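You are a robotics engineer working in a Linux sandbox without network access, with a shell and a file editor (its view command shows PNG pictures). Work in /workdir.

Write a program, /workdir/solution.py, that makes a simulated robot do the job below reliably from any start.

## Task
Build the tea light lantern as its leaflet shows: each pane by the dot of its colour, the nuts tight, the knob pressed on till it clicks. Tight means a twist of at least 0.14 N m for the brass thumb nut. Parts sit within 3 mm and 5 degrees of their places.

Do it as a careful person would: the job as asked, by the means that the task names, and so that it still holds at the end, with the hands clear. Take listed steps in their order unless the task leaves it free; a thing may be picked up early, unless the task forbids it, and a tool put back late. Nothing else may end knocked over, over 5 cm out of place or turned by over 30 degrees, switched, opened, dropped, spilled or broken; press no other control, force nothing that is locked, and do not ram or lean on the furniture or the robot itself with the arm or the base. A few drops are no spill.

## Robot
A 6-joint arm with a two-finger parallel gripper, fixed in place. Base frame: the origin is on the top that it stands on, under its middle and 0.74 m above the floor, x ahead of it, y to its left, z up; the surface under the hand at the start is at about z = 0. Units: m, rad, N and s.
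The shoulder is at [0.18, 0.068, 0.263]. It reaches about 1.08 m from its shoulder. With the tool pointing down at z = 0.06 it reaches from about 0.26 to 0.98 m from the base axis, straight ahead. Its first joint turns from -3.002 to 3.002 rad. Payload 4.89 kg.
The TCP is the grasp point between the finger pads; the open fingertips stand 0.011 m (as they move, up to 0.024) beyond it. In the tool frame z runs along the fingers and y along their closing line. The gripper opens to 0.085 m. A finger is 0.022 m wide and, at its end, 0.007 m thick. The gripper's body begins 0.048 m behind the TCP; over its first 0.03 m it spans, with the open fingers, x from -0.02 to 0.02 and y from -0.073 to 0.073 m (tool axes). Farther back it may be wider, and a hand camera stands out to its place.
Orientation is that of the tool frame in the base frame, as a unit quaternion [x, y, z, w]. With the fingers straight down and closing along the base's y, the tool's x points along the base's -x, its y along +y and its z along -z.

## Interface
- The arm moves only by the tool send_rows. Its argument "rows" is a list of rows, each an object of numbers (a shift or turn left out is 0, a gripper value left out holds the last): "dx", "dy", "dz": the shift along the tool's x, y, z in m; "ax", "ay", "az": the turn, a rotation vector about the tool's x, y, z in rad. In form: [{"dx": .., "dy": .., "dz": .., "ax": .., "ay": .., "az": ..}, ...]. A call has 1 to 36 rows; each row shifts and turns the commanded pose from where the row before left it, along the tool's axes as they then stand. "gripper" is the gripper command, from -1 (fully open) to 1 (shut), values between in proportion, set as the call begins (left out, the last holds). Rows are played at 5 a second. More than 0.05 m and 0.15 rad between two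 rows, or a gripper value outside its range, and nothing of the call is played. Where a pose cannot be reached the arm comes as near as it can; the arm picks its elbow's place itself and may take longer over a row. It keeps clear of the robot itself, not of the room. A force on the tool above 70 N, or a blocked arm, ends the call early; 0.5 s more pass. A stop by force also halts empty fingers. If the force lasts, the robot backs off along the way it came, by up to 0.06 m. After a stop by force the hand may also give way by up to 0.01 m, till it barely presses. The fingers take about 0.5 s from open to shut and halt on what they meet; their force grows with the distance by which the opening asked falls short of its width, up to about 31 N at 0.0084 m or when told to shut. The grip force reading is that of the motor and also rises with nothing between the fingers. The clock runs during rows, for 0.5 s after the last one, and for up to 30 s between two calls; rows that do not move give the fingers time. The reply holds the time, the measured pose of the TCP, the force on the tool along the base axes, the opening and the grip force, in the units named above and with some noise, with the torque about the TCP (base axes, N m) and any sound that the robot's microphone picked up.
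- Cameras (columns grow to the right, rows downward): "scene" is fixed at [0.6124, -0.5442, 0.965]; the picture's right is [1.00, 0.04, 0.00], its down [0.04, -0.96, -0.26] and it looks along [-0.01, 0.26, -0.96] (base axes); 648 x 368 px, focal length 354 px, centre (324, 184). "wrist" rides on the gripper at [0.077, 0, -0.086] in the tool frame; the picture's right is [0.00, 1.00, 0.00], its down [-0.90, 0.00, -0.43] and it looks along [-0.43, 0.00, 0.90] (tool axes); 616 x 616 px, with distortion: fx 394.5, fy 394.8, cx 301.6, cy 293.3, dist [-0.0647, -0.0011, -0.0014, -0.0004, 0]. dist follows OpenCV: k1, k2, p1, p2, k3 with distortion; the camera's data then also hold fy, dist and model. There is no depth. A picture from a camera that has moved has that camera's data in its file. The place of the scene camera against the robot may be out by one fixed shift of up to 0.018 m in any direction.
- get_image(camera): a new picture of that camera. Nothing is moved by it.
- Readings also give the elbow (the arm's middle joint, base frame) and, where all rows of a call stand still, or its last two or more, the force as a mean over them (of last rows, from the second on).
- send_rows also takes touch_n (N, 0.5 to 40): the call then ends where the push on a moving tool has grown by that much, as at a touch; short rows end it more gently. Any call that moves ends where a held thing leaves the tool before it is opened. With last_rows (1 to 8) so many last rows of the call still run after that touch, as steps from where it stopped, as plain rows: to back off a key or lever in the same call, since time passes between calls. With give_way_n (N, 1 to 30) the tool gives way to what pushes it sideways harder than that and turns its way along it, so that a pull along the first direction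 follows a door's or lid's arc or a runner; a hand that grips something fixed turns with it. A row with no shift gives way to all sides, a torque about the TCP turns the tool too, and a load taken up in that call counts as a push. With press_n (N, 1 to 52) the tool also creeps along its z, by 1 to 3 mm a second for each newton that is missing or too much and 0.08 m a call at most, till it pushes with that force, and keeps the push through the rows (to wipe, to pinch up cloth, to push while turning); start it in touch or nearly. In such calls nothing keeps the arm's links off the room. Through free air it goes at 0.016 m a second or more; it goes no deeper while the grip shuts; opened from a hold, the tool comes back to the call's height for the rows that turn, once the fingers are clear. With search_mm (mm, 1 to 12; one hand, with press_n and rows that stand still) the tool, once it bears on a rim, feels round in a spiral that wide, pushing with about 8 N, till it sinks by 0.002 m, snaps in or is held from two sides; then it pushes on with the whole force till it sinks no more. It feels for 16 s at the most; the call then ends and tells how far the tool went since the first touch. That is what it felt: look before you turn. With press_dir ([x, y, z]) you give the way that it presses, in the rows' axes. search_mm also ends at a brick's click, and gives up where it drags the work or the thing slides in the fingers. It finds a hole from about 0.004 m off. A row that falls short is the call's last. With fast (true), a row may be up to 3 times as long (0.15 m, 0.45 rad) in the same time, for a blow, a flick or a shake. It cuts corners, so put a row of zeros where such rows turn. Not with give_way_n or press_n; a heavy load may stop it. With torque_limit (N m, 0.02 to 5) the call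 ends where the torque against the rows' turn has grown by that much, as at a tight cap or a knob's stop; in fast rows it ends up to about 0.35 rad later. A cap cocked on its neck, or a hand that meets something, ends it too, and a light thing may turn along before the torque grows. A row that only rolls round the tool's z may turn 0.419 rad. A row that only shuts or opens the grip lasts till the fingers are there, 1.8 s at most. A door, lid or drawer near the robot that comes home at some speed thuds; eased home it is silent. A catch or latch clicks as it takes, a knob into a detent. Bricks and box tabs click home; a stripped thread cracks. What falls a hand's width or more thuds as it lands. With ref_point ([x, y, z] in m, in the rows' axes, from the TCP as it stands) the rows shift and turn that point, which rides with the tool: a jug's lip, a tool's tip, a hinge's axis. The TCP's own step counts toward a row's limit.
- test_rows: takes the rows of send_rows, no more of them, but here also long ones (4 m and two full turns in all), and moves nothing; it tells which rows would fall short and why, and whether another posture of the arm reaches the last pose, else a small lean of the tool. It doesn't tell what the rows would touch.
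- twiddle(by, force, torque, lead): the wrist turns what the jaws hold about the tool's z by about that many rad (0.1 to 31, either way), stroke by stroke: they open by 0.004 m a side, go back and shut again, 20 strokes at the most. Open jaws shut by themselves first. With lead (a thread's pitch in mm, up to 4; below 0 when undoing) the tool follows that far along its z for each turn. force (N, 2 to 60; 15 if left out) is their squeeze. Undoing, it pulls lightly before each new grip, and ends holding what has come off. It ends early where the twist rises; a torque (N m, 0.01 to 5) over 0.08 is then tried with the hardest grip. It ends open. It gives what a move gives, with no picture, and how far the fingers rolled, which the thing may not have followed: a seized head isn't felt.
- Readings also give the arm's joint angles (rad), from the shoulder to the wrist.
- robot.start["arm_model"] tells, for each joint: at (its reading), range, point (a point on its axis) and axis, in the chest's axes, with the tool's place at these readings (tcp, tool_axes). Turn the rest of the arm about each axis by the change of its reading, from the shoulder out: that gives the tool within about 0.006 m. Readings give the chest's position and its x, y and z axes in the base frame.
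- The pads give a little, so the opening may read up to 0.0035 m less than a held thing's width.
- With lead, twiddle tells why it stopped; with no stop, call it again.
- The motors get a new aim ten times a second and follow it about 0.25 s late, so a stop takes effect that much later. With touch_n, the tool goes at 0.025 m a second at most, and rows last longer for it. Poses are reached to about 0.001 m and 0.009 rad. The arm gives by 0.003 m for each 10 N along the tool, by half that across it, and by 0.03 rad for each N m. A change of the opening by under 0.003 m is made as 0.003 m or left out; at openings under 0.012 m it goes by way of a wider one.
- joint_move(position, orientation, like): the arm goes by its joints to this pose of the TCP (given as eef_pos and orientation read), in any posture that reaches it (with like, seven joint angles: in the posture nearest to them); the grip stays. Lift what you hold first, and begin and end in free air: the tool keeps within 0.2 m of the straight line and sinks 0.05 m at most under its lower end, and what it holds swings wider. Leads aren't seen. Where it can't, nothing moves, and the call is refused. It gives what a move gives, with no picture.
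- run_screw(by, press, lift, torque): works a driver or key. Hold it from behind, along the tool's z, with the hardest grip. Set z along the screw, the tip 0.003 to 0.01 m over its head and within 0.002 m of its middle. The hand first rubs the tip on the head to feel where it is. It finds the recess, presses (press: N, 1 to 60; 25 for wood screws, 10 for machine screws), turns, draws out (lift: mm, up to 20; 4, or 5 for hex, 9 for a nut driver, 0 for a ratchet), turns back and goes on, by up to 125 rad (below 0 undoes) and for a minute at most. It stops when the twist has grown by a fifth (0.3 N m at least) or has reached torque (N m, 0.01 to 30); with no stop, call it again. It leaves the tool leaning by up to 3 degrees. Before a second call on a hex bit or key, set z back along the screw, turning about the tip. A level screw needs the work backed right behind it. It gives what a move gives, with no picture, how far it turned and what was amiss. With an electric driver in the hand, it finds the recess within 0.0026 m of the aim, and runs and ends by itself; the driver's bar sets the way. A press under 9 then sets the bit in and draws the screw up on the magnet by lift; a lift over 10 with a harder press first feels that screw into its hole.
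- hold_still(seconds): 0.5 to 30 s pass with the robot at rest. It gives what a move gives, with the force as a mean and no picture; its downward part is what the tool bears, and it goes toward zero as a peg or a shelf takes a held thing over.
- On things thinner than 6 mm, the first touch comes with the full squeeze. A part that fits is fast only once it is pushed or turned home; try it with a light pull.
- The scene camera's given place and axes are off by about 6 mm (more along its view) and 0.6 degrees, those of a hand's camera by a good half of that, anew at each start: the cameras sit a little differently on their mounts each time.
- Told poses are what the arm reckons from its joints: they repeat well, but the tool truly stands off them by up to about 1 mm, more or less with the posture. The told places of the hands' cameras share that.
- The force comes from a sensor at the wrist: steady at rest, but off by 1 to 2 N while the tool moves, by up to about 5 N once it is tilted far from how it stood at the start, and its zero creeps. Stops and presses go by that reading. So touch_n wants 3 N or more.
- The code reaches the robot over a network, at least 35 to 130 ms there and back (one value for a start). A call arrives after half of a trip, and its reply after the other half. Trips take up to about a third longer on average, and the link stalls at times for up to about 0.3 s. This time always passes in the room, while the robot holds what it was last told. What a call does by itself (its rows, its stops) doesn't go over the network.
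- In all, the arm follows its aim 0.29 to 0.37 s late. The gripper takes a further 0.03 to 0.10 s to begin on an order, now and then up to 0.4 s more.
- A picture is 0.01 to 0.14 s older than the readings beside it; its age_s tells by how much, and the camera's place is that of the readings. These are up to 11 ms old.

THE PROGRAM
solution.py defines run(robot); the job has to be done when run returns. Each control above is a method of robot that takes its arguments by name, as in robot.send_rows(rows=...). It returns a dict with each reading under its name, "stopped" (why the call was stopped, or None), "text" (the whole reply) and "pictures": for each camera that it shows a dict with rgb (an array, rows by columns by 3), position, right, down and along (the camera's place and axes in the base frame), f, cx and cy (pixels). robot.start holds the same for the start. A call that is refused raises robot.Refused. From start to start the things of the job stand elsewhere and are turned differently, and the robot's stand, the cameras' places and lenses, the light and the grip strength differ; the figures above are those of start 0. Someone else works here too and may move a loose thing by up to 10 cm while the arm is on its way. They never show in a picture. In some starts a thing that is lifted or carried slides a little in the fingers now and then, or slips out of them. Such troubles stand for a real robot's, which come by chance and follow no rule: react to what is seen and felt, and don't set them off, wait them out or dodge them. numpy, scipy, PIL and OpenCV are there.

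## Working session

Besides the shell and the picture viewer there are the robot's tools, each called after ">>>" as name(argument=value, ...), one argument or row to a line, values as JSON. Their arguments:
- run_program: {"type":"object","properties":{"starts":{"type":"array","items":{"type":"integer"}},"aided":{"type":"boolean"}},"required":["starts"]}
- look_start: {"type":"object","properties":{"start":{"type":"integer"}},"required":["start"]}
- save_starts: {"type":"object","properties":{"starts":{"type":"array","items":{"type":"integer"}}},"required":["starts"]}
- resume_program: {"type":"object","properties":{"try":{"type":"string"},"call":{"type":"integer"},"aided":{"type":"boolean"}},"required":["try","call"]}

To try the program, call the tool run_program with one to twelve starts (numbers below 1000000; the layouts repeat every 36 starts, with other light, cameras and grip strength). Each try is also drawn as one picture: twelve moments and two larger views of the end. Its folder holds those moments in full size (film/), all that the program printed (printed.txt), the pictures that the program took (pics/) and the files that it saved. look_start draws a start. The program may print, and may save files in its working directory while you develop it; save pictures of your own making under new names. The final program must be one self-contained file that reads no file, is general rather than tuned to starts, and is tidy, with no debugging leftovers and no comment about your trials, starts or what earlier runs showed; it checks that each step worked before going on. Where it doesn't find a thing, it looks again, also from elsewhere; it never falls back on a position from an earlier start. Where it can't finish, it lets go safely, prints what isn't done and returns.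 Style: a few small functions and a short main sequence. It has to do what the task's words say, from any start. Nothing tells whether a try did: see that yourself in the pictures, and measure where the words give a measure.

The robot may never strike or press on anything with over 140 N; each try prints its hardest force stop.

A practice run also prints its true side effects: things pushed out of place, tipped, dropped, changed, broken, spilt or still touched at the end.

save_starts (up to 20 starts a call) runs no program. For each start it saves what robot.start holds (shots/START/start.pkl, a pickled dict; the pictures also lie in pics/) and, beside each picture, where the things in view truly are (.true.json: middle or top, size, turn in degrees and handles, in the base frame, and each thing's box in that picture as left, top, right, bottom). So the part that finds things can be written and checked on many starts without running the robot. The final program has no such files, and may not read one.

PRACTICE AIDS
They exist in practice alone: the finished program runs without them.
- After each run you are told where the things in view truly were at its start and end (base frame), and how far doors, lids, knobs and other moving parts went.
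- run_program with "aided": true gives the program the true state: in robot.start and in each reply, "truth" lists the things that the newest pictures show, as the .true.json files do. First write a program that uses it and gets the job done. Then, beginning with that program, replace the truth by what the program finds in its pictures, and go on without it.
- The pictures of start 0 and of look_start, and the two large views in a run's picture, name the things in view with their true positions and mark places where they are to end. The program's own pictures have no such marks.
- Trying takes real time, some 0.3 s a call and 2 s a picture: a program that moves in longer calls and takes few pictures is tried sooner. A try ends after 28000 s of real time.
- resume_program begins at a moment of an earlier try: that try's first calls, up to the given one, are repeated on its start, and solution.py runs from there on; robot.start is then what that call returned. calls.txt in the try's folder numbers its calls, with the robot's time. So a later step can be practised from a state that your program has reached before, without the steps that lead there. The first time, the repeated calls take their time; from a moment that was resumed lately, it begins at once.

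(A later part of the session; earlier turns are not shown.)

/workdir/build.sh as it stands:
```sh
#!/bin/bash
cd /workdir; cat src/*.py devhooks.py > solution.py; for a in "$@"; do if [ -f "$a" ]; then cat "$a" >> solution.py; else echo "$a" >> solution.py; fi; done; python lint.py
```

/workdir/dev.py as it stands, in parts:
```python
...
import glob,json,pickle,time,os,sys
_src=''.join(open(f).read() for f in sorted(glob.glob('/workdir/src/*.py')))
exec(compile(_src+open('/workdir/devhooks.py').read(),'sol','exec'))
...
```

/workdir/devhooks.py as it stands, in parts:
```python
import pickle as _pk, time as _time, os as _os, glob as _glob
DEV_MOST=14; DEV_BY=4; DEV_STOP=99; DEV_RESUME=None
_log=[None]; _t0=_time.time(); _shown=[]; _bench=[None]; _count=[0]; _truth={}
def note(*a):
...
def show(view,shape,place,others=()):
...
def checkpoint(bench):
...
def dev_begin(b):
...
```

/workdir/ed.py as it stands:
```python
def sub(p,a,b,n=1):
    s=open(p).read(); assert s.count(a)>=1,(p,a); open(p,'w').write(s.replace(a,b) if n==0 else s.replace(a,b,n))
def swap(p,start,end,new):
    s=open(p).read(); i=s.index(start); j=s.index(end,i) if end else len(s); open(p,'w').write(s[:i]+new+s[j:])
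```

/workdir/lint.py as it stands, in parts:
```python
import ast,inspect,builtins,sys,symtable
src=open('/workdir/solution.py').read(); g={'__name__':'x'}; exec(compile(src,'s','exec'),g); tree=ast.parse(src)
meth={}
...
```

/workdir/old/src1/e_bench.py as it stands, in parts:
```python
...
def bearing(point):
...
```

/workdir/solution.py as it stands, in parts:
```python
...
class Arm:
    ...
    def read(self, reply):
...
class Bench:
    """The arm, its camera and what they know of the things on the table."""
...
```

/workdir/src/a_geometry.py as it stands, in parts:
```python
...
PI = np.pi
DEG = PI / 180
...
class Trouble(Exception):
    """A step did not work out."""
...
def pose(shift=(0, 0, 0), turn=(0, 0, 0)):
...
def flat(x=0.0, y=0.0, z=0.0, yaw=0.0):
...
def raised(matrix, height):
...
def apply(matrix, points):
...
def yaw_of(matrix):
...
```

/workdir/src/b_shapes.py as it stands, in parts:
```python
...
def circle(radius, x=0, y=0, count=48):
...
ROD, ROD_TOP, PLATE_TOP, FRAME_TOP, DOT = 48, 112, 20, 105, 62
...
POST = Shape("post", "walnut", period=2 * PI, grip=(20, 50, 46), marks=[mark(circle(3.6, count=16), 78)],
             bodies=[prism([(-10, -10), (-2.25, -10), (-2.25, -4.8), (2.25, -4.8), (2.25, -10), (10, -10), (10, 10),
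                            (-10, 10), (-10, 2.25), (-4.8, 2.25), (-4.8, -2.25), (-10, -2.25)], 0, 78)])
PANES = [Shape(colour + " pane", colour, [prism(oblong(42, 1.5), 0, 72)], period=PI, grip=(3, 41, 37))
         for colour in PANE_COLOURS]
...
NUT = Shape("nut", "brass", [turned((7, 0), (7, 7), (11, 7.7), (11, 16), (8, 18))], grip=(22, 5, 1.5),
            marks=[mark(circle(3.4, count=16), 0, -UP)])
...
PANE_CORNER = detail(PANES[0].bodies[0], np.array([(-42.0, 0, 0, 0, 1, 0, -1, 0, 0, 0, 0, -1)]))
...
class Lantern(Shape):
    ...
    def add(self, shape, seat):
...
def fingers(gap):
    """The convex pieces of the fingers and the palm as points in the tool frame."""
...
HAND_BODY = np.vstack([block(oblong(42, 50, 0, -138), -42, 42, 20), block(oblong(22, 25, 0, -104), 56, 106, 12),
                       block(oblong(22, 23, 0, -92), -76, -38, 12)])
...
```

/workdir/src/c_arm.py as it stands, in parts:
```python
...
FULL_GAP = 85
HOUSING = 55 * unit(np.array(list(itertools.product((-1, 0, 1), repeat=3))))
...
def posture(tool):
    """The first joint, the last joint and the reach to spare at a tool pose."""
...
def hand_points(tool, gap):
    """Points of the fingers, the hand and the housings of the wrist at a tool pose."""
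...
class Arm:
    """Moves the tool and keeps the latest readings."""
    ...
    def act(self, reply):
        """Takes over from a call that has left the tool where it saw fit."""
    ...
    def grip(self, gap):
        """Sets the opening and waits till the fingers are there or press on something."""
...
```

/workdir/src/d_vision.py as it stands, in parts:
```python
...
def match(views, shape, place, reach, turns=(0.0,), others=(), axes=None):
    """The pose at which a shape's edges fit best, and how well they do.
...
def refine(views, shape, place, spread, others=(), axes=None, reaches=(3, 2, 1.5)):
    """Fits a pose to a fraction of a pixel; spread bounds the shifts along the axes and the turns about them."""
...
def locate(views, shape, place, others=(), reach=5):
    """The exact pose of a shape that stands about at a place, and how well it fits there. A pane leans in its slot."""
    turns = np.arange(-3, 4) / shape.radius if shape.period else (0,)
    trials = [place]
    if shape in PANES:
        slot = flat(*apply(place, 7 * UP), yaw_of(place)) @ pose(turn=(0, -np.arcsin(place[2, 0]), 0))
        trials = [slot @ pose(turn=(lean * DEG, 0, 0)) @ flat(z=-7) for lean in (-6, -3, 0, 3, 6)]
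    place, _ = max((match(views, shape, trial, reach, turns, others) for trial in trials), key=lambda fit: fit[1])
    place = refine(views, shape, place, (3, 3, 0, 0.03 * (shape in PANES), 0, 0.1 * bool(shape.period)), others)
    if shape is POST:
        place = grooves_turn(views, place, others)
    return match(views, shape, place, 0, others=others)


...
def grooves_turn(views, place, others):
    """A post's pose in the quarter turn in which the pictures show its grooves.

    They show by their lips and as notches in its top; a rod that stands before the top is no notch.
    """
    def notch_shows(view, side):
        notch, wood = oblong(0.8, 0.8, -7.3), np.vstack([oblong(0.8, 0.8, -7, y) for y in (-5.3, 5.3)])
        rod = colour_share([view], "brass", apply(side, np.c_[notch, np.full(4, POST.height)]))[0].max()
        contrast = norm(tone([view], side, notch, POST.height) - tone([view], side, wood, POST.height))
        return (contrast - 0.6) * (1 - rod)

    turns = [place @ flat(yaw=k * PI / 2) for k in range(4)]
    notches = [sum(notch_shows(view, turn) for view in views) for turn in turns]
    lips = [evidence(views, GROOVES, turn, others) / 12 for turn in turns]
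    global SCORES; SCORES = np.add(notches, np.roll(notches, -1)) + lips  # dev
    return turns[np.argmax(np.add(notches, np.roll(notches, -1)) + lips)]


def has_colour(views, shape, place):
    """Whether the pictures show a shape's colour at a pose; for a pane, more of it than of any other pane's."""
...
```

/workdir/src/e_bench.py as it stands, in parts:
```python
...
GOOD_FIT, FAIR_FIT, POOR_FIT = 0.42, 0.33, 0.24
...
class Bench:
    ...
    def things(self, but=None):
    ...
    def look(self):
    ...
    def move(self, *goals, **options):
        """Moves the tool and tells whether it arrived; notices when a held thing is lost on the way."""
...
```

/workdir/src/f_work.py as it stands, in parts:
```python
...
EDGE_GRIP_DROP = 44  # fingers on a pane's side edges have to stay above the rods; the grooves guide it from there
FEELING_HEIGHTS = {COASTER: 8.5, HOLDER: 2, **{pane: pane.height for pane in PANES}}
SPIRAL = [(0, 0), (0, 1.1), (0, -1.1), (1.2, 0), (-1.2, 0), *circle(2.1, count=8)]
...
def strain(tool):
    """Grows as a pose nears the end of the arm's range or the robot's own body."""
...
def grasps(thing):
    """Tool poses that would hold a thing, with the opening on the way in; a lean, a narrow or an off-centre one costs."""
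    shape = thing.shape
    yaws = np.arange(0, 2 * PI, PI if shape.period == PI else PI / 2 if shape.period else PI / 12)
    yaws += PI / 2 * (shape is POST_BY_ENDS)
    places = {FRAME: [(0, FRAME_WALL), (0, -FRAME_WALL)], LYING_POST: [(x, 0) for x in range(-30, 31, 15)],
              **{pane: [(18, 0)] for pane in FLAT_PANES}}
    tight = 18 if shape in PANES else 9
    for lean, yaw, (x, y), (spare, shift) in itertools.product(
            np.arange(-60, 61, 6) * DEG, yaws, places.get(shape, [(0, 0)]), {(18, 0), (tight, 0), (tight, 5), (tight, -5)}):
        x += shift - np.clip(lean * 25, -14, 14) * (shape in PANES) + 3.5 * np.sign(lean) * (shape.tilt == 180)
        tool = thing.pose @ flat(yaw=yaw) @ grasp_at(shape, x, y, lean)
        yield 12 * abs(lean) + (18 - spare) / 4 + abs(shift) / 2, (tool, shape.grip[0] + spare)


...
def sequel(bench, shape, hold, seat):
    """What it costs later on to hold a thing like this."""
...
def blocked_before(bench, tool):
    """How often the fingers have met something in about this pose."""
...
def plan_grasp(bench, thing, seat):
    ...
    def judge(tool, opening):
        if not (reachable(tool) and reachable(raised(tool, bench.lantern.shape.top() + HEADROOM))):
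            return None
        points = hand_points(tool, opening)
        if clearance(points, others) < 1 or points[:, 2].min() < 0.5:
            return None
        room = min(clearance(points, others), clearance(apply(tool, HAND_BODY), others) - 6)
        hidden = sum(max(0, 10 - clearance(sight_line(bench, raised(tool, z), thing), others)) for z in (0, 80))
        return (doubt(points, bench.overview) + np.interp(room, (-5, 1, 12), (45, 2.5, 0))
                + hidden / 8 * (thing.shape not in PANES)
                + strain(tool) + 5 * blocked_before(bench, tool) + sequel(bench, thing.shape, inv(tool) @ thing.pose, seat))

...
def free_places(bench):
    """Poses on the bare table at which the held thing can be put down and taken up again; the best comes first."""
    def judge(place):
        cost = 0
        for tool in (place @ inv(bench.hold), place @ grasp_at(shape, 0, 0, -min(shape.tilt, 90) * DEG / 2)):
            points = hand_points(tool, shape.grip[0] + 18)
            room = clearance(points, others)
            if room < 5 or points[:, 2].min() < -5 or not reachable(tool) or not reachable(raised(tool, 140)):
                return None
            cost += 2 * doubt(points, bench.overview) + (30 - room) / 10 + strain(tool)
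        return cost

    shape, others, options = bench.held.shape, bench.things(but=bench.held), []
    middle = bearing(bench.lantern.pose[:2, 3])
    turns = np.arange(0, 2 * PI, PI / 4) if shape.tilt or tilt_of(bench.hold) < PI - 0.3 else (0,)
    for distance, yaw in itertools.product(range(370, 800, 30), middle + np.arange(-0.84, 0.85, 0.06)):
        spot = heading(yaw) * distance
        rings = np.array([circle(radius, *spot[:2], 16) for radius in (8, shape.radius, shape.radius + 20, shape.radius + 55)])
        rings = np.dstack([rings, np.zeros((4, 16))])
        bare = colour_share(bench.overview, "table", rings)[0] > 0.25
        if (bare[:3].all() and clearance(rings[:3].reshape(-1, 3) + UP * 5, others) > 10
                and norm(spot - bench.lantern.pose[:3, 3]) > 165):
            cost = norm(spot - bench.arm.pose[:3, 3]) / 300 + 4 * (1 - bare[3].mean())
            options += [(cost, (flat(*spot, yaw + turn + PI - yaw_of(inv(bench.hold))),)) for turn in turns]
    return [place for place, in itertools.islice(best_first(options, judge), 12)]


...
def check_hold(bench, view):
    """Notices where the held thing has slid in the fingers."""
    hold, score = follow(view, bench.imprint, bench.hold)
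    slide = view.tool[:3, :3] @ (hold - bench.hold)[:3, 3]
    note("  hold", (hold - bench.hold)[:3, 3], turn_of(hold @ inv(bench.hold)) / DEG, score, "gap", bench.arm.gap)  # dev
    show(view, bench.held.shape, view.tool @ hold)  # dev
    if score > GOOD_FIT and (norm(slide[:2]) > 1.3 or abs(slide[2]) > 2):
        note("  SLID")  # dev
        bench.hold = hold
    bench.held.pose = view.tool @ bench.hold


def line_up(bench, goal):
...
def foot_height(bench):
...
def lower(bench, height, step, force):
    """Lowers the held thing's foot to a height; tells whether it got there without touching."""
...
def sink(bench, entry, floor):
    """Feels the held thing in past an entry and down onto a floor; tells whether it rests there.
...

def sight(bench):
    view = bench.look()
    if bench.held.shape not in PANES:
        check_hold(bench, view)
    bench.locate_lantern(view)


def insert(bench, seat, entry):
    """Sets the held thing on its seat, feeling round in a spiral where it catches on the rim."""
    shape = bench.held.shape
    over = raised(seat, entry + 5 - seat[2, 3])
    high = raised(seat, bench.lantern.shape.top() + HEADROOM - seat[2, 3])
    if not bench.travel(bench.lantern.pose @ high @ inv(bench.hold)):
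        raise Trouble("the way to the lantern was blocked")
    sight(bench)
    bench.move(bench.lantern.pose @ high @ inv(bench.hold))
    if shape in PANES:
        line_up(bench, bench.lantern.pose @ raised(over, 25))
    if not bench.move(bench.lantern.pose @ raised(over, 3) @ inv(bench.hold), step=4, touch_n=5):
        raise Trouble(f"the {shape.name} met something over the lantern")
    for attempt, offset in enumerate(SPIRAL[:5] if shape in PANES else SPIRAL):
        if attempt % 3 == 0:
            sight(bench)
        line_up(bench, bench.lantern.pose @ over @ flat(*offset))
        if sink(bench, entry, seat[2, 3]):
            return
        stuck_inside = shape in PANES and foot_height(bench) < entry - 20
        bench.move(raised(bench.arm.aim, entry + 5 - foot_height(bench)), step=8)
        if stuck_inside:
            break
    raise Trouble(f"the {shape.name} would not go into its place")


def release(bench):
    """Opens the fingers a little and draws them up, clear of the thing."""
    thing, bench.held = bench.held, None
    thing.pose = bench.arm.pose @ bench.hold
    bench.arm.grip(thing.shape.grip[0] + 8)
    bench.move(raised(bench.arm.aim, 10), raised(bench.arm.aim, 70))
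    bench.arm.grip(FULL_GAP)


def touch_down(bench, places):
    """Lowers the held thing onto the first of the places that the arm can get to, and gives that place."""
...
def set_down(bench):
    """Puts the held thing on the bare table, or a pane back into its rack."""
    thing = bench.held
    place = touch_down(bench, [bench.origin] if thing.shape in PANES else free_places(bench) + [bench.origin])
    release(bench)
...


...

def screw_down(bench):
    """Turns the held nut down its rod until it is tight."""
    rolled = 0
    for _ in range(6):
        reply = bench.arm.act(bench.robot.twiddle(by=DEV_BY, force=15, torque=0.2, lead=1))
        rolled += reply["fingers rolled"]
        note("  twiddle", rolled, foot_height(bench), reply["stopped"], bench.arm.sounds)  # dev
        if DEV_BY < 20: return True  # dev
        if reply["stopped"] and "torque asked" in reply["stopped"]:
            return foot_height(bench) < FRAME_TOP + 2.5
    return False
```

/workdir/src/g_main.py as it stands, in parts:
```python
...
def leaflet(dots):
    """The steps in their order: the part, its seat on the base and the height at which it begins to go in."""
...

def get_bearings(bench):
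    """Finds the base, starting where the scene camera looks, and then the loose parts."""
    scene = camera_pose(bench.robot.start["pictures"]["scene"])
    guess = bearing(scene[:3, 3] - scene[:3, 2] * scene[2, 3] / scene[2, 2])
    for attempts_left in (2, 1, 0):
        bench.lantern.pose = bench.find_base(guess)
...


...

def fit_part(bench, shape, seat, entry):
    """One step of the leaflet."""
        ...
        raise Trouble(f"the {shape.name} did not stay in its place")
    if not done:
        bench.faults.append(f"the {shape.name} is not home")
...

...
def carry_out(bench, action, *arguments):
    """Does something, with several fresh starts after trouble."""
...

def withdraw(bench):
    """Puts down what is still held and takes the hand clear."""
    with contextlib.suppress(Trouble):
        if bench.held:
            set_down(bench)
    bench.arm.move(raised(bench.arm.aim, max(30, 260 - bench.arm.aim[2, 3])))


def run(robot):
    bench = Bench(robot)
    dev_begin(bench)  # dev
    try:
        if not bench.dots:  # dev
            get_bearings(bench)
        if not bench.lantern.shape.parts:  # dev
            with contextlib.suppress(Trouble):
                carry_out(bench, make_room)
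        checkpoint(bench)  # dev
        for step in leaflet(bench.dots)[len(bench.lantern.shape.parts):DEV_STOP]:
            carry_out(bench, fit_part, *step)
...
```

>>> resume_program(
  try="034_start83",
  call=686,
)

```text
start 83: the program ran to its end; ended at 1279 s after 12 calls; force stops 0; side effects: none; picture: runs/039_start83/film.png
truly, at the start (base frame, m): slate lantern base middle [0.7, -0.396, 0.056], turned -45.0 degrees; cork coaster middle [0.513, -0.44, 0.007], turned -57.0 degrees; tea light holder middle [0.558, -0.515, 0.007], turned 161.0 degrees; white tea light middle [0.665, -0.222, 0.014], turned -2.0 degrees; grooved post middle [0.522, -0.073, 0.039], turned -28.0 degrees; grooved post middle [0.448, -0.331, 0.039], turned -16.0 degrees; grooved post middle [0.542, -0.244, 0.039], turned -36.0 degrees; grooved post middle [0.731, -0.177, 0.039], turned 6.0 degrees; red pane middle [0.931, -0.528, 0.042], turned -37.0 degrees; yellow pane middle [0.88, -0.594, 0.042], turned -37.0 degrees; green pane middle [0.955, -0.496, 0.042], turned -37.0 degrees; blue pane middle [0.904, -0.563, 0.042], turned -37.0 degrees; top frame middle [0.603, -0.132, 0.017], turned -46.0 degrees; copper vent cowl middle [0.754, -0.261, 0.025], turned -34.0 degrees; brass thumb nut middle [0.757, -0.588, 0.009], turned 49.0 degrees; brass thumb nut middle [0.839, -0.483, 0.009], turned -56.0 degrees
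truly, at the end (base frame, m): slate lantern base middle [0.699, -0.395, 0.056], turned -46.0 degrees; cork coaster middle [0.699, -0.395, 0.023], turned -57.0 degrees; tea light holder middle [0.699, -0.395, 0.032], turned 131.0 degrees; white tea light middle [0.699, -0.395, 0.042], turned -32.0 degrees; grooved post middle [0.698, -0.463, 0.056], turned -135.0 degrees; grooved post middle [0.631, -0.394, 0.056], turned 134.0 degrees; grooved post middle [0.699, -0.328, 0.056], turned 45.0 degrees; red pane middle [0.664, -0.428, 0.057], turned -46.0 degrees; yellow pane middle [0.732, -0.43, 0.057], turned 44.0 degrees; green pane middle [0.732, -0.361, 0.057], turned -46.0 degrees; top frame middle [0.699, -0.395, 0.1], turned -46.0 degrees; copper vent cowl middle [0.754, -0.261, 0.025], turned -34.0 degrees; brass thumb nut middle [0.757, -0.588, 0.009], turned 49.0 degrees; brass thumb nut middle [0.631, -0.394, 0.119], turned -175.0 degrees; brass thumb nut middle [0.698, -0.463, 0.114], turned 125.0 degrees; brass thumb nut middle [0.699, -0.327, 0.114], turned 42.0 degrees
start [ 630.4 -394.1    0. ] roll 0.00 [-1.3, 0.0, -1.5] [0.12, -0.02, -0.01] 22.0 stopped in row 5: the force on the tool changed by  1246.0
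twiddle 2.60 [ 630.2 -394.3    3.9] roll 2.60 [0.0, -1.0, 0.2] [0.14, -0.02, -0.02] 32.5   1254.5
back [ 630.2 -394.3    4. ] roll 1.82 [0.1, -0.9, 0.6] [0.15, -0.03, 0.0] 32.5   1255.8
back [ 630.4 -394.4    4.1] roll 1.04 [0.0, -1.1, 0.3] [0.16, -0.02, -0.01] 32.5   1257.1
back [ 630.5 -394.5    4.1] roll 0.26 [-0.3, -0.8, 0.3] [0.12, -0.06, -0.02] 32.5   1258.4
back [ 630.5 -394.5    4.1] roll -0.52 [0.2, -1.2, 0.8] [0.17, 0.01, -0.01] 32.5   1259.7
twiddle 4.99 [ 630.4 -394.2    3.4] roll 1.33 [0.0, -0.9, 0.3] [0.13, -0.02, -0.02] 32.5   1278.6
```

```bash
cd /workdir && python -c "
import cv2,glob,numpy as np
fs=sorted(glob.glob('runs/039_start83/pics/*wrist.png'))[-6:]; print(len(fs))
ims=[cv2.resize(cv2.imread(f)[270:450,215:395],(360,360),interpolation=cv2.INTER_CUBIC) for f in fs]
cv2.imwrite('v/a.png',np.vstack([np.hstack(ims[:3]),np.hstack(ims[3:])]))"
```

```text
6
```

View /workdir/v/a.png

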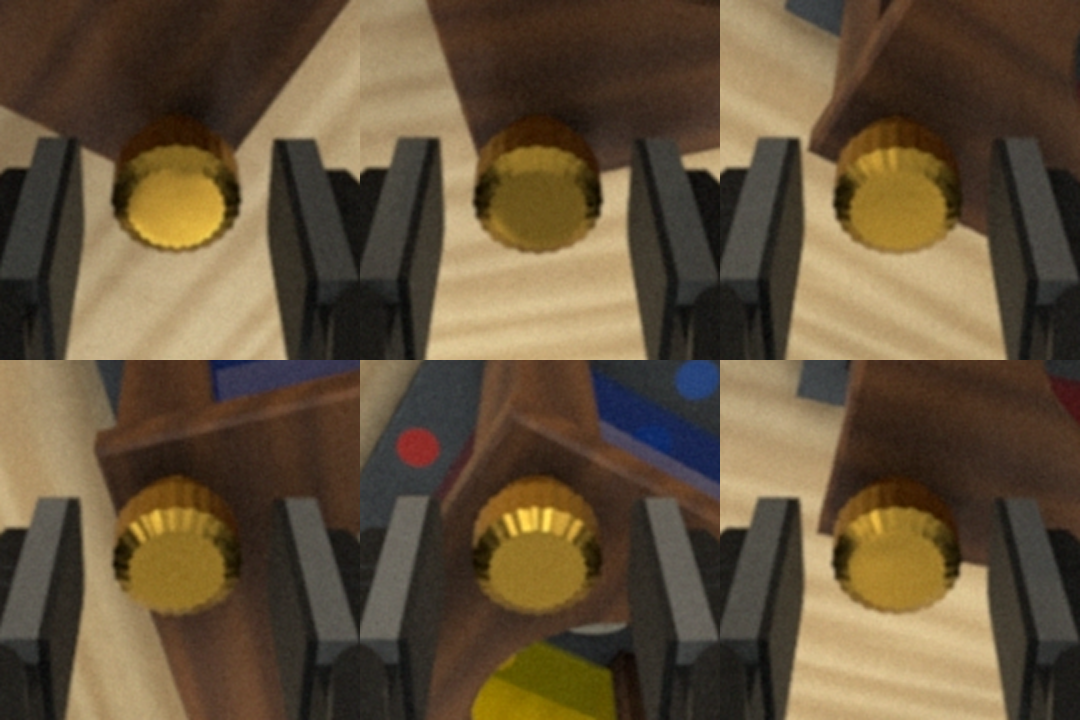

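```bash
cd /workdir && cat > x_nut.py <<'E'

def run(robot):
    np.set_printoptions(suppress=True)
    arm=Arm(robot); z0=arm.pose[2,3]
    def say(tag): print(tag,(arm.pose[:3,3]-(0,0,z0)).round(2),'roll %.2f'%posture(arm.pose)[1],arm.reply['ft_force'],round(arm.gap,1),(arm.reply['stopped'] or '')[:50],arm.sounds,arm.reply['t'])
    say('start')
    for k in range(7):
        r=arm.act(robot.twiddle(by=0.6 if k<4 else 2,force=15,torque=0.2,lead=1)); say('twiddle %.2f'%r['fingers rolled'])
        if k==0: print(r['text'][-150:])
E
./build.sh x_nut.py
```

```text
unused []
```

>>> resume_program(
  try="034_start83",
  call=686,
)

```text
start 83: the program ran to its end; ended at 1331 s after 7 calls; force stops 0; side effects: none; picture: runs/040_start83/film.png
truly, at the start (base frame, m): slate lantern base middle [0.7, -0.396, 0.056], turned -45.0 degrees; cork coaster middle [0.513, -0.44, 0.007], turned -57.0 degrees; tea light holder middle [0.558, -0.515, 0.007], turned 161.0 degrees; white tea light middle [0.665, -0.222, 0.014], turned -2.0 degrees; grooved post middle [0.522, -0.073, 0.039], turned -28.0 degrees; grooved post middle [0.448, -0.331, 0.039], turned -16.0 degrees; grooved post middle [0.542, -0.244, 0.039], turned -36.0 degrees; grooved post middle [0.731, -0.177, 0.039], turned 6.0 degrees; red pane middle [0.931, -0.528, 0.042], turned -37.0 degrees; yellow pane middle [0.88, -0.594, 0.042], turned -37.0 degrees; green pane middle [0.955, -0.496, 0.042], turned -37.0 degrees; blue pane middle [0.904, -0.563, 0.042], turned -37.0 degrees; top frame middle [0.603, -0.132, 0.017], turned -46.0 degrees; copper vent cowl middle [0.754, -0.261, 0.025], turned -34.0 degrees; brass thumb nut middle [0.757, -0.588, 0.009], turned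 49.0 degrees; brass thumb nut middle [0.839, -0.483, 0.009], turned -56.0 degrees
truly, at the end (base frame, m): slate lantern base middle [0.698, -0.395, 0.056], turned -46.0 degrees; cork coaster middle [0.699, -0.395, 0.023], turned -57.0 degrees; tea light holder middle [0.699, -0.395, 0.032], turned 131.0 degrees; white tea light middle [0.699, -0.394, 0.042], turned -32.0 degrees; grooved post middle [0.697, -0.463, 0.056], turned -136.0 degrees; grooved post middle [0.63, -0.394, 0.056], turned 133.0 degrees; red pane middle [0.663, -0.428, 0.057], turned -46.0 degrees; yellow pane middle [0.732, -0.43, 0.057], turned 44.0 degrees; green pane middle [0.732, -0.361, 0.057], turned -46.0 degrees; top frame middle [0.698, -0.395, 0.1], turned -46.0 degrees; copper vent cowl middle [0.754, -0.261, 0.025], turned -34.0 degrees; brass thumb nut middle [0.757, -0.588, 0.009], turned 49.0 degrees; brass thumb nut middle [0.63, -0.394, 0.119], turned 136.0 degrees; brass thumb nut middle [0.697, -0.462, 0.114], turned 125.0 degrees; brass thumb nut middle [0.699, -0.327, 0.114], turned 42.0 degrees; wooden knob middle [0.86, -0.323, 0.013], turned -166.0 degrees
start [ 630.4 -394.1    0. ] roll 0.00 [-1.3, 0.0, -1.5] 22.0 stopped in row 5: the force on the tool changed by  1246.0
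twiddle 0.59 [ 630.3 -394.2    2.6] roll 0.60 [-0.1, -0.6, 0.3] 32.5   1252.1
178, 0.6041]
chest position: [0.0002, -0.0002, 0.263]
chest axes: [[1.0, 0.0, 0.0], [0.0, 1.0, 0.0], [0.0, 0.0, 1.0]]
fingers rolled: 0.593
strokes: 1
twiddle 0.59 [ 630.6 -394.1    2.6] roll 1.20 [-0.2, -0.9, 0.4] 32.9   1258.0
twiddle 0.59 [ 630.7 -394.3    2.6] roll 1.80 [-0.4, -1.0, 0.4] 32.9   1263.5
twiddle 0.59 [ 630.9 -394.4    2.5] roll 2.40 [-0.2, -0.9, 0.4] 32.9   1269.4
twiddle 2.01 [ 630.5 -394.2    2.1] roll 2.30 [0.0, -1.0, 0.2] 32.9   1289.7
twiddle 2.01 [ 630.4 -393.8    1.7] roll 2.19 [0.2, -0.7, 0.6] 32.9   1310.3
twiddle 2.01 [ 630.3 -393.6    1.2] roll 2.08 [-0.4, -0.8, 0.5] 32.9   1330.4
```

```bash
cd /workdir && cat > ed1.py <<'E'
from ed import *
sub('src/d_vision.py','''    global SCORES; SCORES = np.add(notches, np.roll(notches, -1)) + lips  # dev
''','')
W='src/f_work.py'
sub(W,'''    """Notices where the held thing has slid in the fingers."""''','''    """Notices where the held thing has slid in the fingers. A post that hangs askew would jam on its rod."""''')
sub(W,'''        bench.hold = hold
    bench.held.pose''','''        bench.hold = hold
        if bench.held.shape is POST:
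            raise Trouble("the post has slid in the fingers")
    bench.held.pose''')
sub(W,'''        if sink(bench, entry, seat[2, 3]):
            return
        stuck_inside = shape in PANES and foot_height(bench) < entry - 20
''','''        if sink(bench, entry, seat[2, 3]) and (shape is not NUT or start_thread(bench)):
            return
        stuck_inside = foot_height(bench) < entry - 12
''')
sub(W,'''def sight(bench):
''','''def start_thread(bench):
    """Turns the held nut under a light push and tries it with a light pull; tells whether it has caught."""
    bench.arm.act(bench.robot.send_rows(rows=[{"az": FIRST_TURN / 8}] * 8, press_n=2))
    note("  started", foot_height(bench), posture(bench.arm.pose)[1], bench.arm.reply["ft_force"])  # dev
    return not bench.move(raised(bench.arm.aim, 7), step=0.7, touch_n=6)


def sight(bench):
    """Checks the hold and the lantern's place in a new picture."""
''')
sub(W,'FEELING_HEIGHTS =','FIRST_TURN = 2.2\nFEELING_HEIGHTS =')
swap(W,'def screw_down(',None,'''def screw_down(bench):
    """Turns the started nut down its rod, from a fresh grip that bears no load; tells whether it is tight."""
    arm = bench.arm
    arm.grip(NUT.grip[0] + 10)
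    arm.move(arm.aim @ flat(yaw=-FIRST_TURN), turn_step=0.3)
    rolled = 0  # dev
    for _ in range(6):
        reply = arm.act(bench.robot.twiddle(by=20, force=15, torque=TIGHT, lead=1))
        rolled += reply["fingers rolled"]  # dev
        note("  twiddle", rolled, foot_height(bench), reply["stopped"], arm.sounds)  # dev
        if reply["stopped"] and "torque asked" in reply["stopped"]:
            return foot_height(bench) < FRAME_TOP + 2.5
        if arm.gap < NUT.grip[0] / 2:
            break
    return False
''')
sub(W,'FIRST_TURN = 2.2','FIRST_TURN, TIGHT = 2.2, 0.2  # rad by which a nut is started, and N m at which it is left')
swap(W,'''    """Puts the held thing on the bare table, or a pane back''','    release(bench)','''    """Puts the held thing on the bare table or back where it was; a pane rather goes back into its rack."""
    thing, places, back = bench.held, free_places(bench), [bench.origin, bench.origin @ flat(yaw=PI)]
    place = touch_down(bench, back + places if thing.shape in PANES else places + back[:1])
''')
G='src/g_main.py'
swap(G,'''    view = bench.look()
    place, score = match''','    if not done:','''    check_seated(bench, shape, seat)
''')
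sub(G,'def fit_part(','''def check_seated(bench, shape, seat):
    """Looks whether a part has stayed on its seat, and whether a post has its grooves the right way."""
    views, goal = [bench.look()], bench.lantern.pose @ seat
    place, score = match(views, shape, goal, 2, others=bench.things())
    note("  left", (inv(goal) @ place)[:3, 3], score, has_colour(views, shape, place))  # dev
    show(views[0], shape, place)  # dev
    if score < POOR_FIT and not has_colour(views, shape, place):
        raise Trouble(f"the {shape.name} did not stay in its place")
    if shape is POST and abs(yaw_of(inv(goal) @ locate(views, POST, place, bench.things(), 2)[0])) > PI / 4:
        raise Trouble("the post's grooves face the wrong way")


def fit_part(''')
swap(G,'def withdraw(','    bench.arm.move(raised(bench.arm.aim, max','''def withdraw(bench):
    """Puts down what is still held, if need be on whatever is under it, and takes the hand clear."""
    with contextlib.suppress(Trouble):
        if bench.held:
            set_down(bench)
    with contextlib.suppress(Trouble):
        if bench.held:
            lower(bench, -10, 3, 5)
            release(bench)
''')
E
python ed1.py; ./build.sh; sed -n '/^def fit_part/,/^def recover/p' src/g_main.py; tail -5 runs/034_start72/log.txt | cut -c1-150; grep -n CHECKPOINT runs/034_start72/log.txt runs/034_start83/log.txt | cut -c1-70 | sed -n '4,5p;20,23p'
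```

```text
unused ['DEV_BY']
def fit_part(bench, shape, seat, entry):
    """One step of the leaflet."""
    turned_seat = take(bench, shape, seat)
    note("  seat", turned_seat[:3, 3], yaw_of(turned_seat) / DEG)  # dev
    thing = bench.held
    bench.arm.sounds = ""
    insert(bench, turned_seat, entry)
    done = True
    if shape is NUT:
        done, seat = screw_down(bench), raised(seat, FRAME_TOP - seat[2, 3])
    release(bench)
    bench.forget(thing)
    if shape in FEELING_HEIGHTS and not feel_top(bench, shape, seat):
        raise Trouble(f"the {shape.name} does not sit right")
    if shape is KNOB:
        done = press_home(bench, turned_seat)
    check_seated(bench, shape, seat)
    if not done:
        bench.faults.append(f"the {shape.name} is not home")
    bench.lantern.shape.add(shape, seat)


def recover(bench):
1035   lower 91 False foot [48.7 -1.02 99.2] [-2.30 0.50 0.30]
1039   miss [-0.31 -0.12 0.52] 2
1040     stop [641.3 -271.7 164.0] gap 2.90 stopped in row 4: the force on the tool changed by as much as was asked; the commanded pose now lies on th
1040   lower 91 False foot [48.5 0.90 99.3] [-2.10 0.60 -0.20]
1041 TROUBLE the red pane would not go into its place
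runs/034_start72/log.txt:101: 210 CHECKPOINT 3 real 241.00 cpu 21.60 M
runs/034_start72/log.txt:194: 430 CHECKPOINT 4 real 514.00 cpu 63.95 M
runs/034_start83/log.txt:260: 764 CHECKPOINT 11 real 887.51 cpu 68.93 
runs/034_start83/log.txt:288: 813 CHECKPOINT 12 real 950.16 cpu 71.15 
runs/034_start83/log.txt:308: 998 CHECKPOINT 13 real 1361.54 cpu 73.01
runs/034_start83/log.txt:326:1184 CHECKPOINT 14 real 1672.48 cpu 74.76
```

```bash
cd /workdir && python - <<'E'
from ed import *
sub('src/f_work.py','stuck_inside = foot_height(bench) < entry - 12','stuck_inside = shape in (POST, *PANES) and foot_height(bench) < entry - 12')
swap('src/g_main.py','def run(robot):',None,'''def run(robot):
    bench = Bench(robot)
    dev_begin(bench)  # dev
    try:
        if not bench.dots:  # dev
            get_bearings(bench)
        if not bench.lantern.shape.parts:  # dev
            with contextlib.suppress(Trouble):
                carry_out(bench, make_room)
        checkpoint(bench)  # dev
        for step in leaflet(bench.dots)[len(bench.lantern.shape.parts):DEV_STOP]:
            carry_out(bench, fit_part, *step)
            checkpoint(bench)  # dev
    except (Trouble, robot.Refused) as trouble:
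        bench.faults.append(f"{trouble}, so the lantern has only {len(bench.lantern.shape.parts)} of its parts")
    withdraw(bench)
    print("Not done: " + "; ".join(bench.faults) + "." if bench.faults else "The lantern is built.")
''')
sub('devhooks.py','DEV_BY=4; ','')
E
cat > make_final.py <<'E'
import glob,re,subprocess
s=''.join(open(f).read() for f in sorted(glob.glob('/workdir/src/*.py')))
s=s.replace('''        if not bench.dots:  # dev
            get_bearings(bench)
        if not bench.lantern.shape.parts:  # dev
            with contextlib.suppress(Trouble):
                carry_out(bench, make_room)
''','''        get_bearings(bench)
        with contextlib.suppress(Trouble):
            carry_out(bench, make_room)
''').replace('[len(bench.lantern.shape.parts):DEV_STOP]','')
s=''.join(l for l in s.splitlines(True) if not l.rstrip().endswith('# dev'))
assert 'DEV_' not in s and 'note(' not in s
open('/workdir/solution.py','w').write(s)
for i,l in enumerate(s.splitlines(),1):
    if len(l)>120: print('long',i,l.strip()[:200])
subprocess.run(['python','/workdir/lint.py'])
E
python make_final.py; wc -l solution.py
```

```text
unused []
long 357 return np.vstack([apply(tool, np.vstack([*fingers(min(FULL_GAP, round(gap))), HAND_BODY])), *(housings[:, None] + HOUSING)])
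long 771 trials += [raised(trial, level - lowest) for level in {max(0, place[2, 3] + rise) for rise in range(-21, 15, 7)}]
long 774 places = [refine(views, shape, place, (3, 3, 4, 0.1, 0.1, 0.05 * bool(shape.period)), others, reaches=(8, 6, 4, 3, 2))
long 900 depths = [tool[2, 3] - np.vstack([hand_points(tool, 0), hand_points(tool, FULL_GAP), apply(tool, load)])[:, 2].min()
long 1016 return [0, PLATE_TOP] + [part.pose[2, 3] + z for part in self.lantern.shape.parts for z in tops.get(part.shape, ())]
long 1105 """A loose one of a part: one that has dropped onto its seat, else the nearest, and one that stands if any does."""
long 1162 """Tool poses that would hold a thing, with the opening on the way in; a lean, a narrow or an off-centre one costs."""
long 1170 np.arange(-60, 61, 6) * DEG, yaws, places.get(shape, [(0, 0)]), {(18, 0), (tight, 0), (tight, 5), (tight, -5)}):
long 1241 + strain(tool) + 5 * blocked_before(bench, tool) + sequel(bench, thing.shape, inv(tool) @ thing.pose, seat))
long 1271 rings = np.array([circle(radius, *spot[:2], 16) for radius in (8, shape.radius, shape.radius + 20, shape.radius + 55)])
long 1492 """Turns the held, fallen thing towards upright as far as the hand can, puts it down and sees how it comes to rest."""
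long 1517 place = max((place @ flat(x) for x in np.arange(-14, 14, 0.5)), key=lambda trial: match([view], PANE_CORNER, trial, 0)[1])
1721 solution.py
```

```bash
cd /workdir && cat > ed1.py <<'E'
from ed import *
sub('src/c_arm.py','''    return np.vstack([apply(tool, np.vstack([*fingers(min(FULL_GAP, round(gap))), HAND_BODY])), *(housings[:, None] + HOUSING)])''',
'''    hand = apply(tool, np.vstack([*fingers(min(FULL_GAP, round(gap))), HAND_BODY]))
    return np.vstack([hand, *(housings[:, None] + HOUSING)])''')
V='src/d_vision.py'
sub(V,'''    trials = [place]
    for turn in np.vstack([circle(degrees''','''    trials, levels = [place], {max(0, place[2, 3] + rise) for rise in range(-21, 15, 7)}
    for turn in np.vstack([circle(degrees''')
sub(V,'for level in {max(0, place[2, 3] + rise) for rise in range(-21, 15, 7)}]','for level in levels]')
sub(V,'''    places = [refine(views, shape, place, (3, 3, 4, 0.1, 0.1, 0.05 * bool(shape.period)), others, reaches=(8, 6, 4, 3, 2))''',
'''    spread = (3, 3, 4, 0.1, 0.1, 0.05 * bool(shape.period))
    places = [refine(views, shape, place, spread, others, reaches=(8, 6, 4, 3, 2))''')
B='src/e_bench.py'
sub(B,'''        depths = [tool[2, 3] - np.vstack([hand_points(tool, 0), hand_points(tool, FULL_GAP), apply(tool, load)])[:, 2].min()
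                  for tool in poses]
''','''        bulks = [np.vstack([hand_points(tool, 0), hand_points(tool, FULL_GAP), apply(tool, load)]) for tool in poses]
        depths = [tool[2, 3] - bulk[:, 2].min() for tool, bulk in zip(poses, bulks)]
''')
sub(B,'''        return [0, PLATE_TOP] + [part.pose[2, 3] + z for part in self.lantern.shape.parts for z in tops.get(part.shape, ())]''',
'''        built = [part.pose[2, 3] + z for part in self.lantern.shape.parts for z in tops.get(part.shape, ())]
        return [0, PLATE_TOP, *built]''')
sub(B,'A loose one of a part: one that has dropped onto its seat, else the nearest, and one that stands if any does.','A loose one of a part: one that has dropped onto its seat, else the nearest, preferably standing.')
W='src/f_work.py'
sub(W,'Tool poses that would hold a thing, with the opening on the way in; a lean, a narrow or an off-centre one costs.','Tool poses that would hold a thing, with the opening on the way in; leaning, narrow or off-centre ones cost.')
sub(W,'''    for lean, yaw, (x, y), (spare, shift) in itertools.product(
            np.arange(-60, 61, 6) * DEG, yaws, places.get(shape, [(0, 0)]), {(18, 0), (tight, 0), (tight, 5), (tight, -5)}):''',
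'''    leans, fits = np.arange(-60, 61, 6) * DEG, {(18, 0), (tight, 0), (tight, 5), (tight, -5)}
    for lean, yaw, (x, y), (spare, shift) in itertools.product(leans, yaws, places.get(shape, [(0, 0)]), fits):''')
sub(W,'''                + hidden / 8 * (thing.shape not in PANES)
                + strain(tool) + 5 * blocked_before(bench, tool) + sequel(''','''                + hidden / 8 * (thing.shape not in PANES) + strain(tool) + 5 * blocked_before(bench, tool)
                + sequel(''')
sub(W,'''        rings = np.array([circle(radius, *spot[:2], 16) for radius in (8, shape.radius, shape.radius + 20, shape.radius + 55)])
        rings = np.dstack([rings, np.zeros((4, 16))])''','''        rings = np.dstack([[circle(radius, *spot[:2], 16) for radius in radii], np.zeros((4, 16))])''')
sub(W,'''    middle = bearing(bench.lantern.pose[:2, 3])
    turns =''','''    middle, radii = bearing(bench.lantern.pose[:2, 3]), (8, shape.radius, shape.radius + 20, shape.radius + 55)
    turns =''')
sub(W,'Turns the held, fallen thing towards upright as far as the hand can, puts it down and sees how it comes to rest.','Turns the held, fallen thing as far upright as the hand can, puts it down and sees how it comes to rest.')
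sub(W,'''    place = max((place @ flat(x) for x in np.arange(-14, 14, 0.5)), key=lambda trial: match([view], PANE_CORNER, trial, 0)[1])
''','''    trials = [place @ flat(x) for x in np.arange(-14, 14, 0.5)]
    place = max(trials, key=lambda trial: match([view], PANE_CORNER, trial, 0)[1])
''')
E
python ed1.py; python make_final.py; ./build.sh
```

```text
unused []
unused []
```

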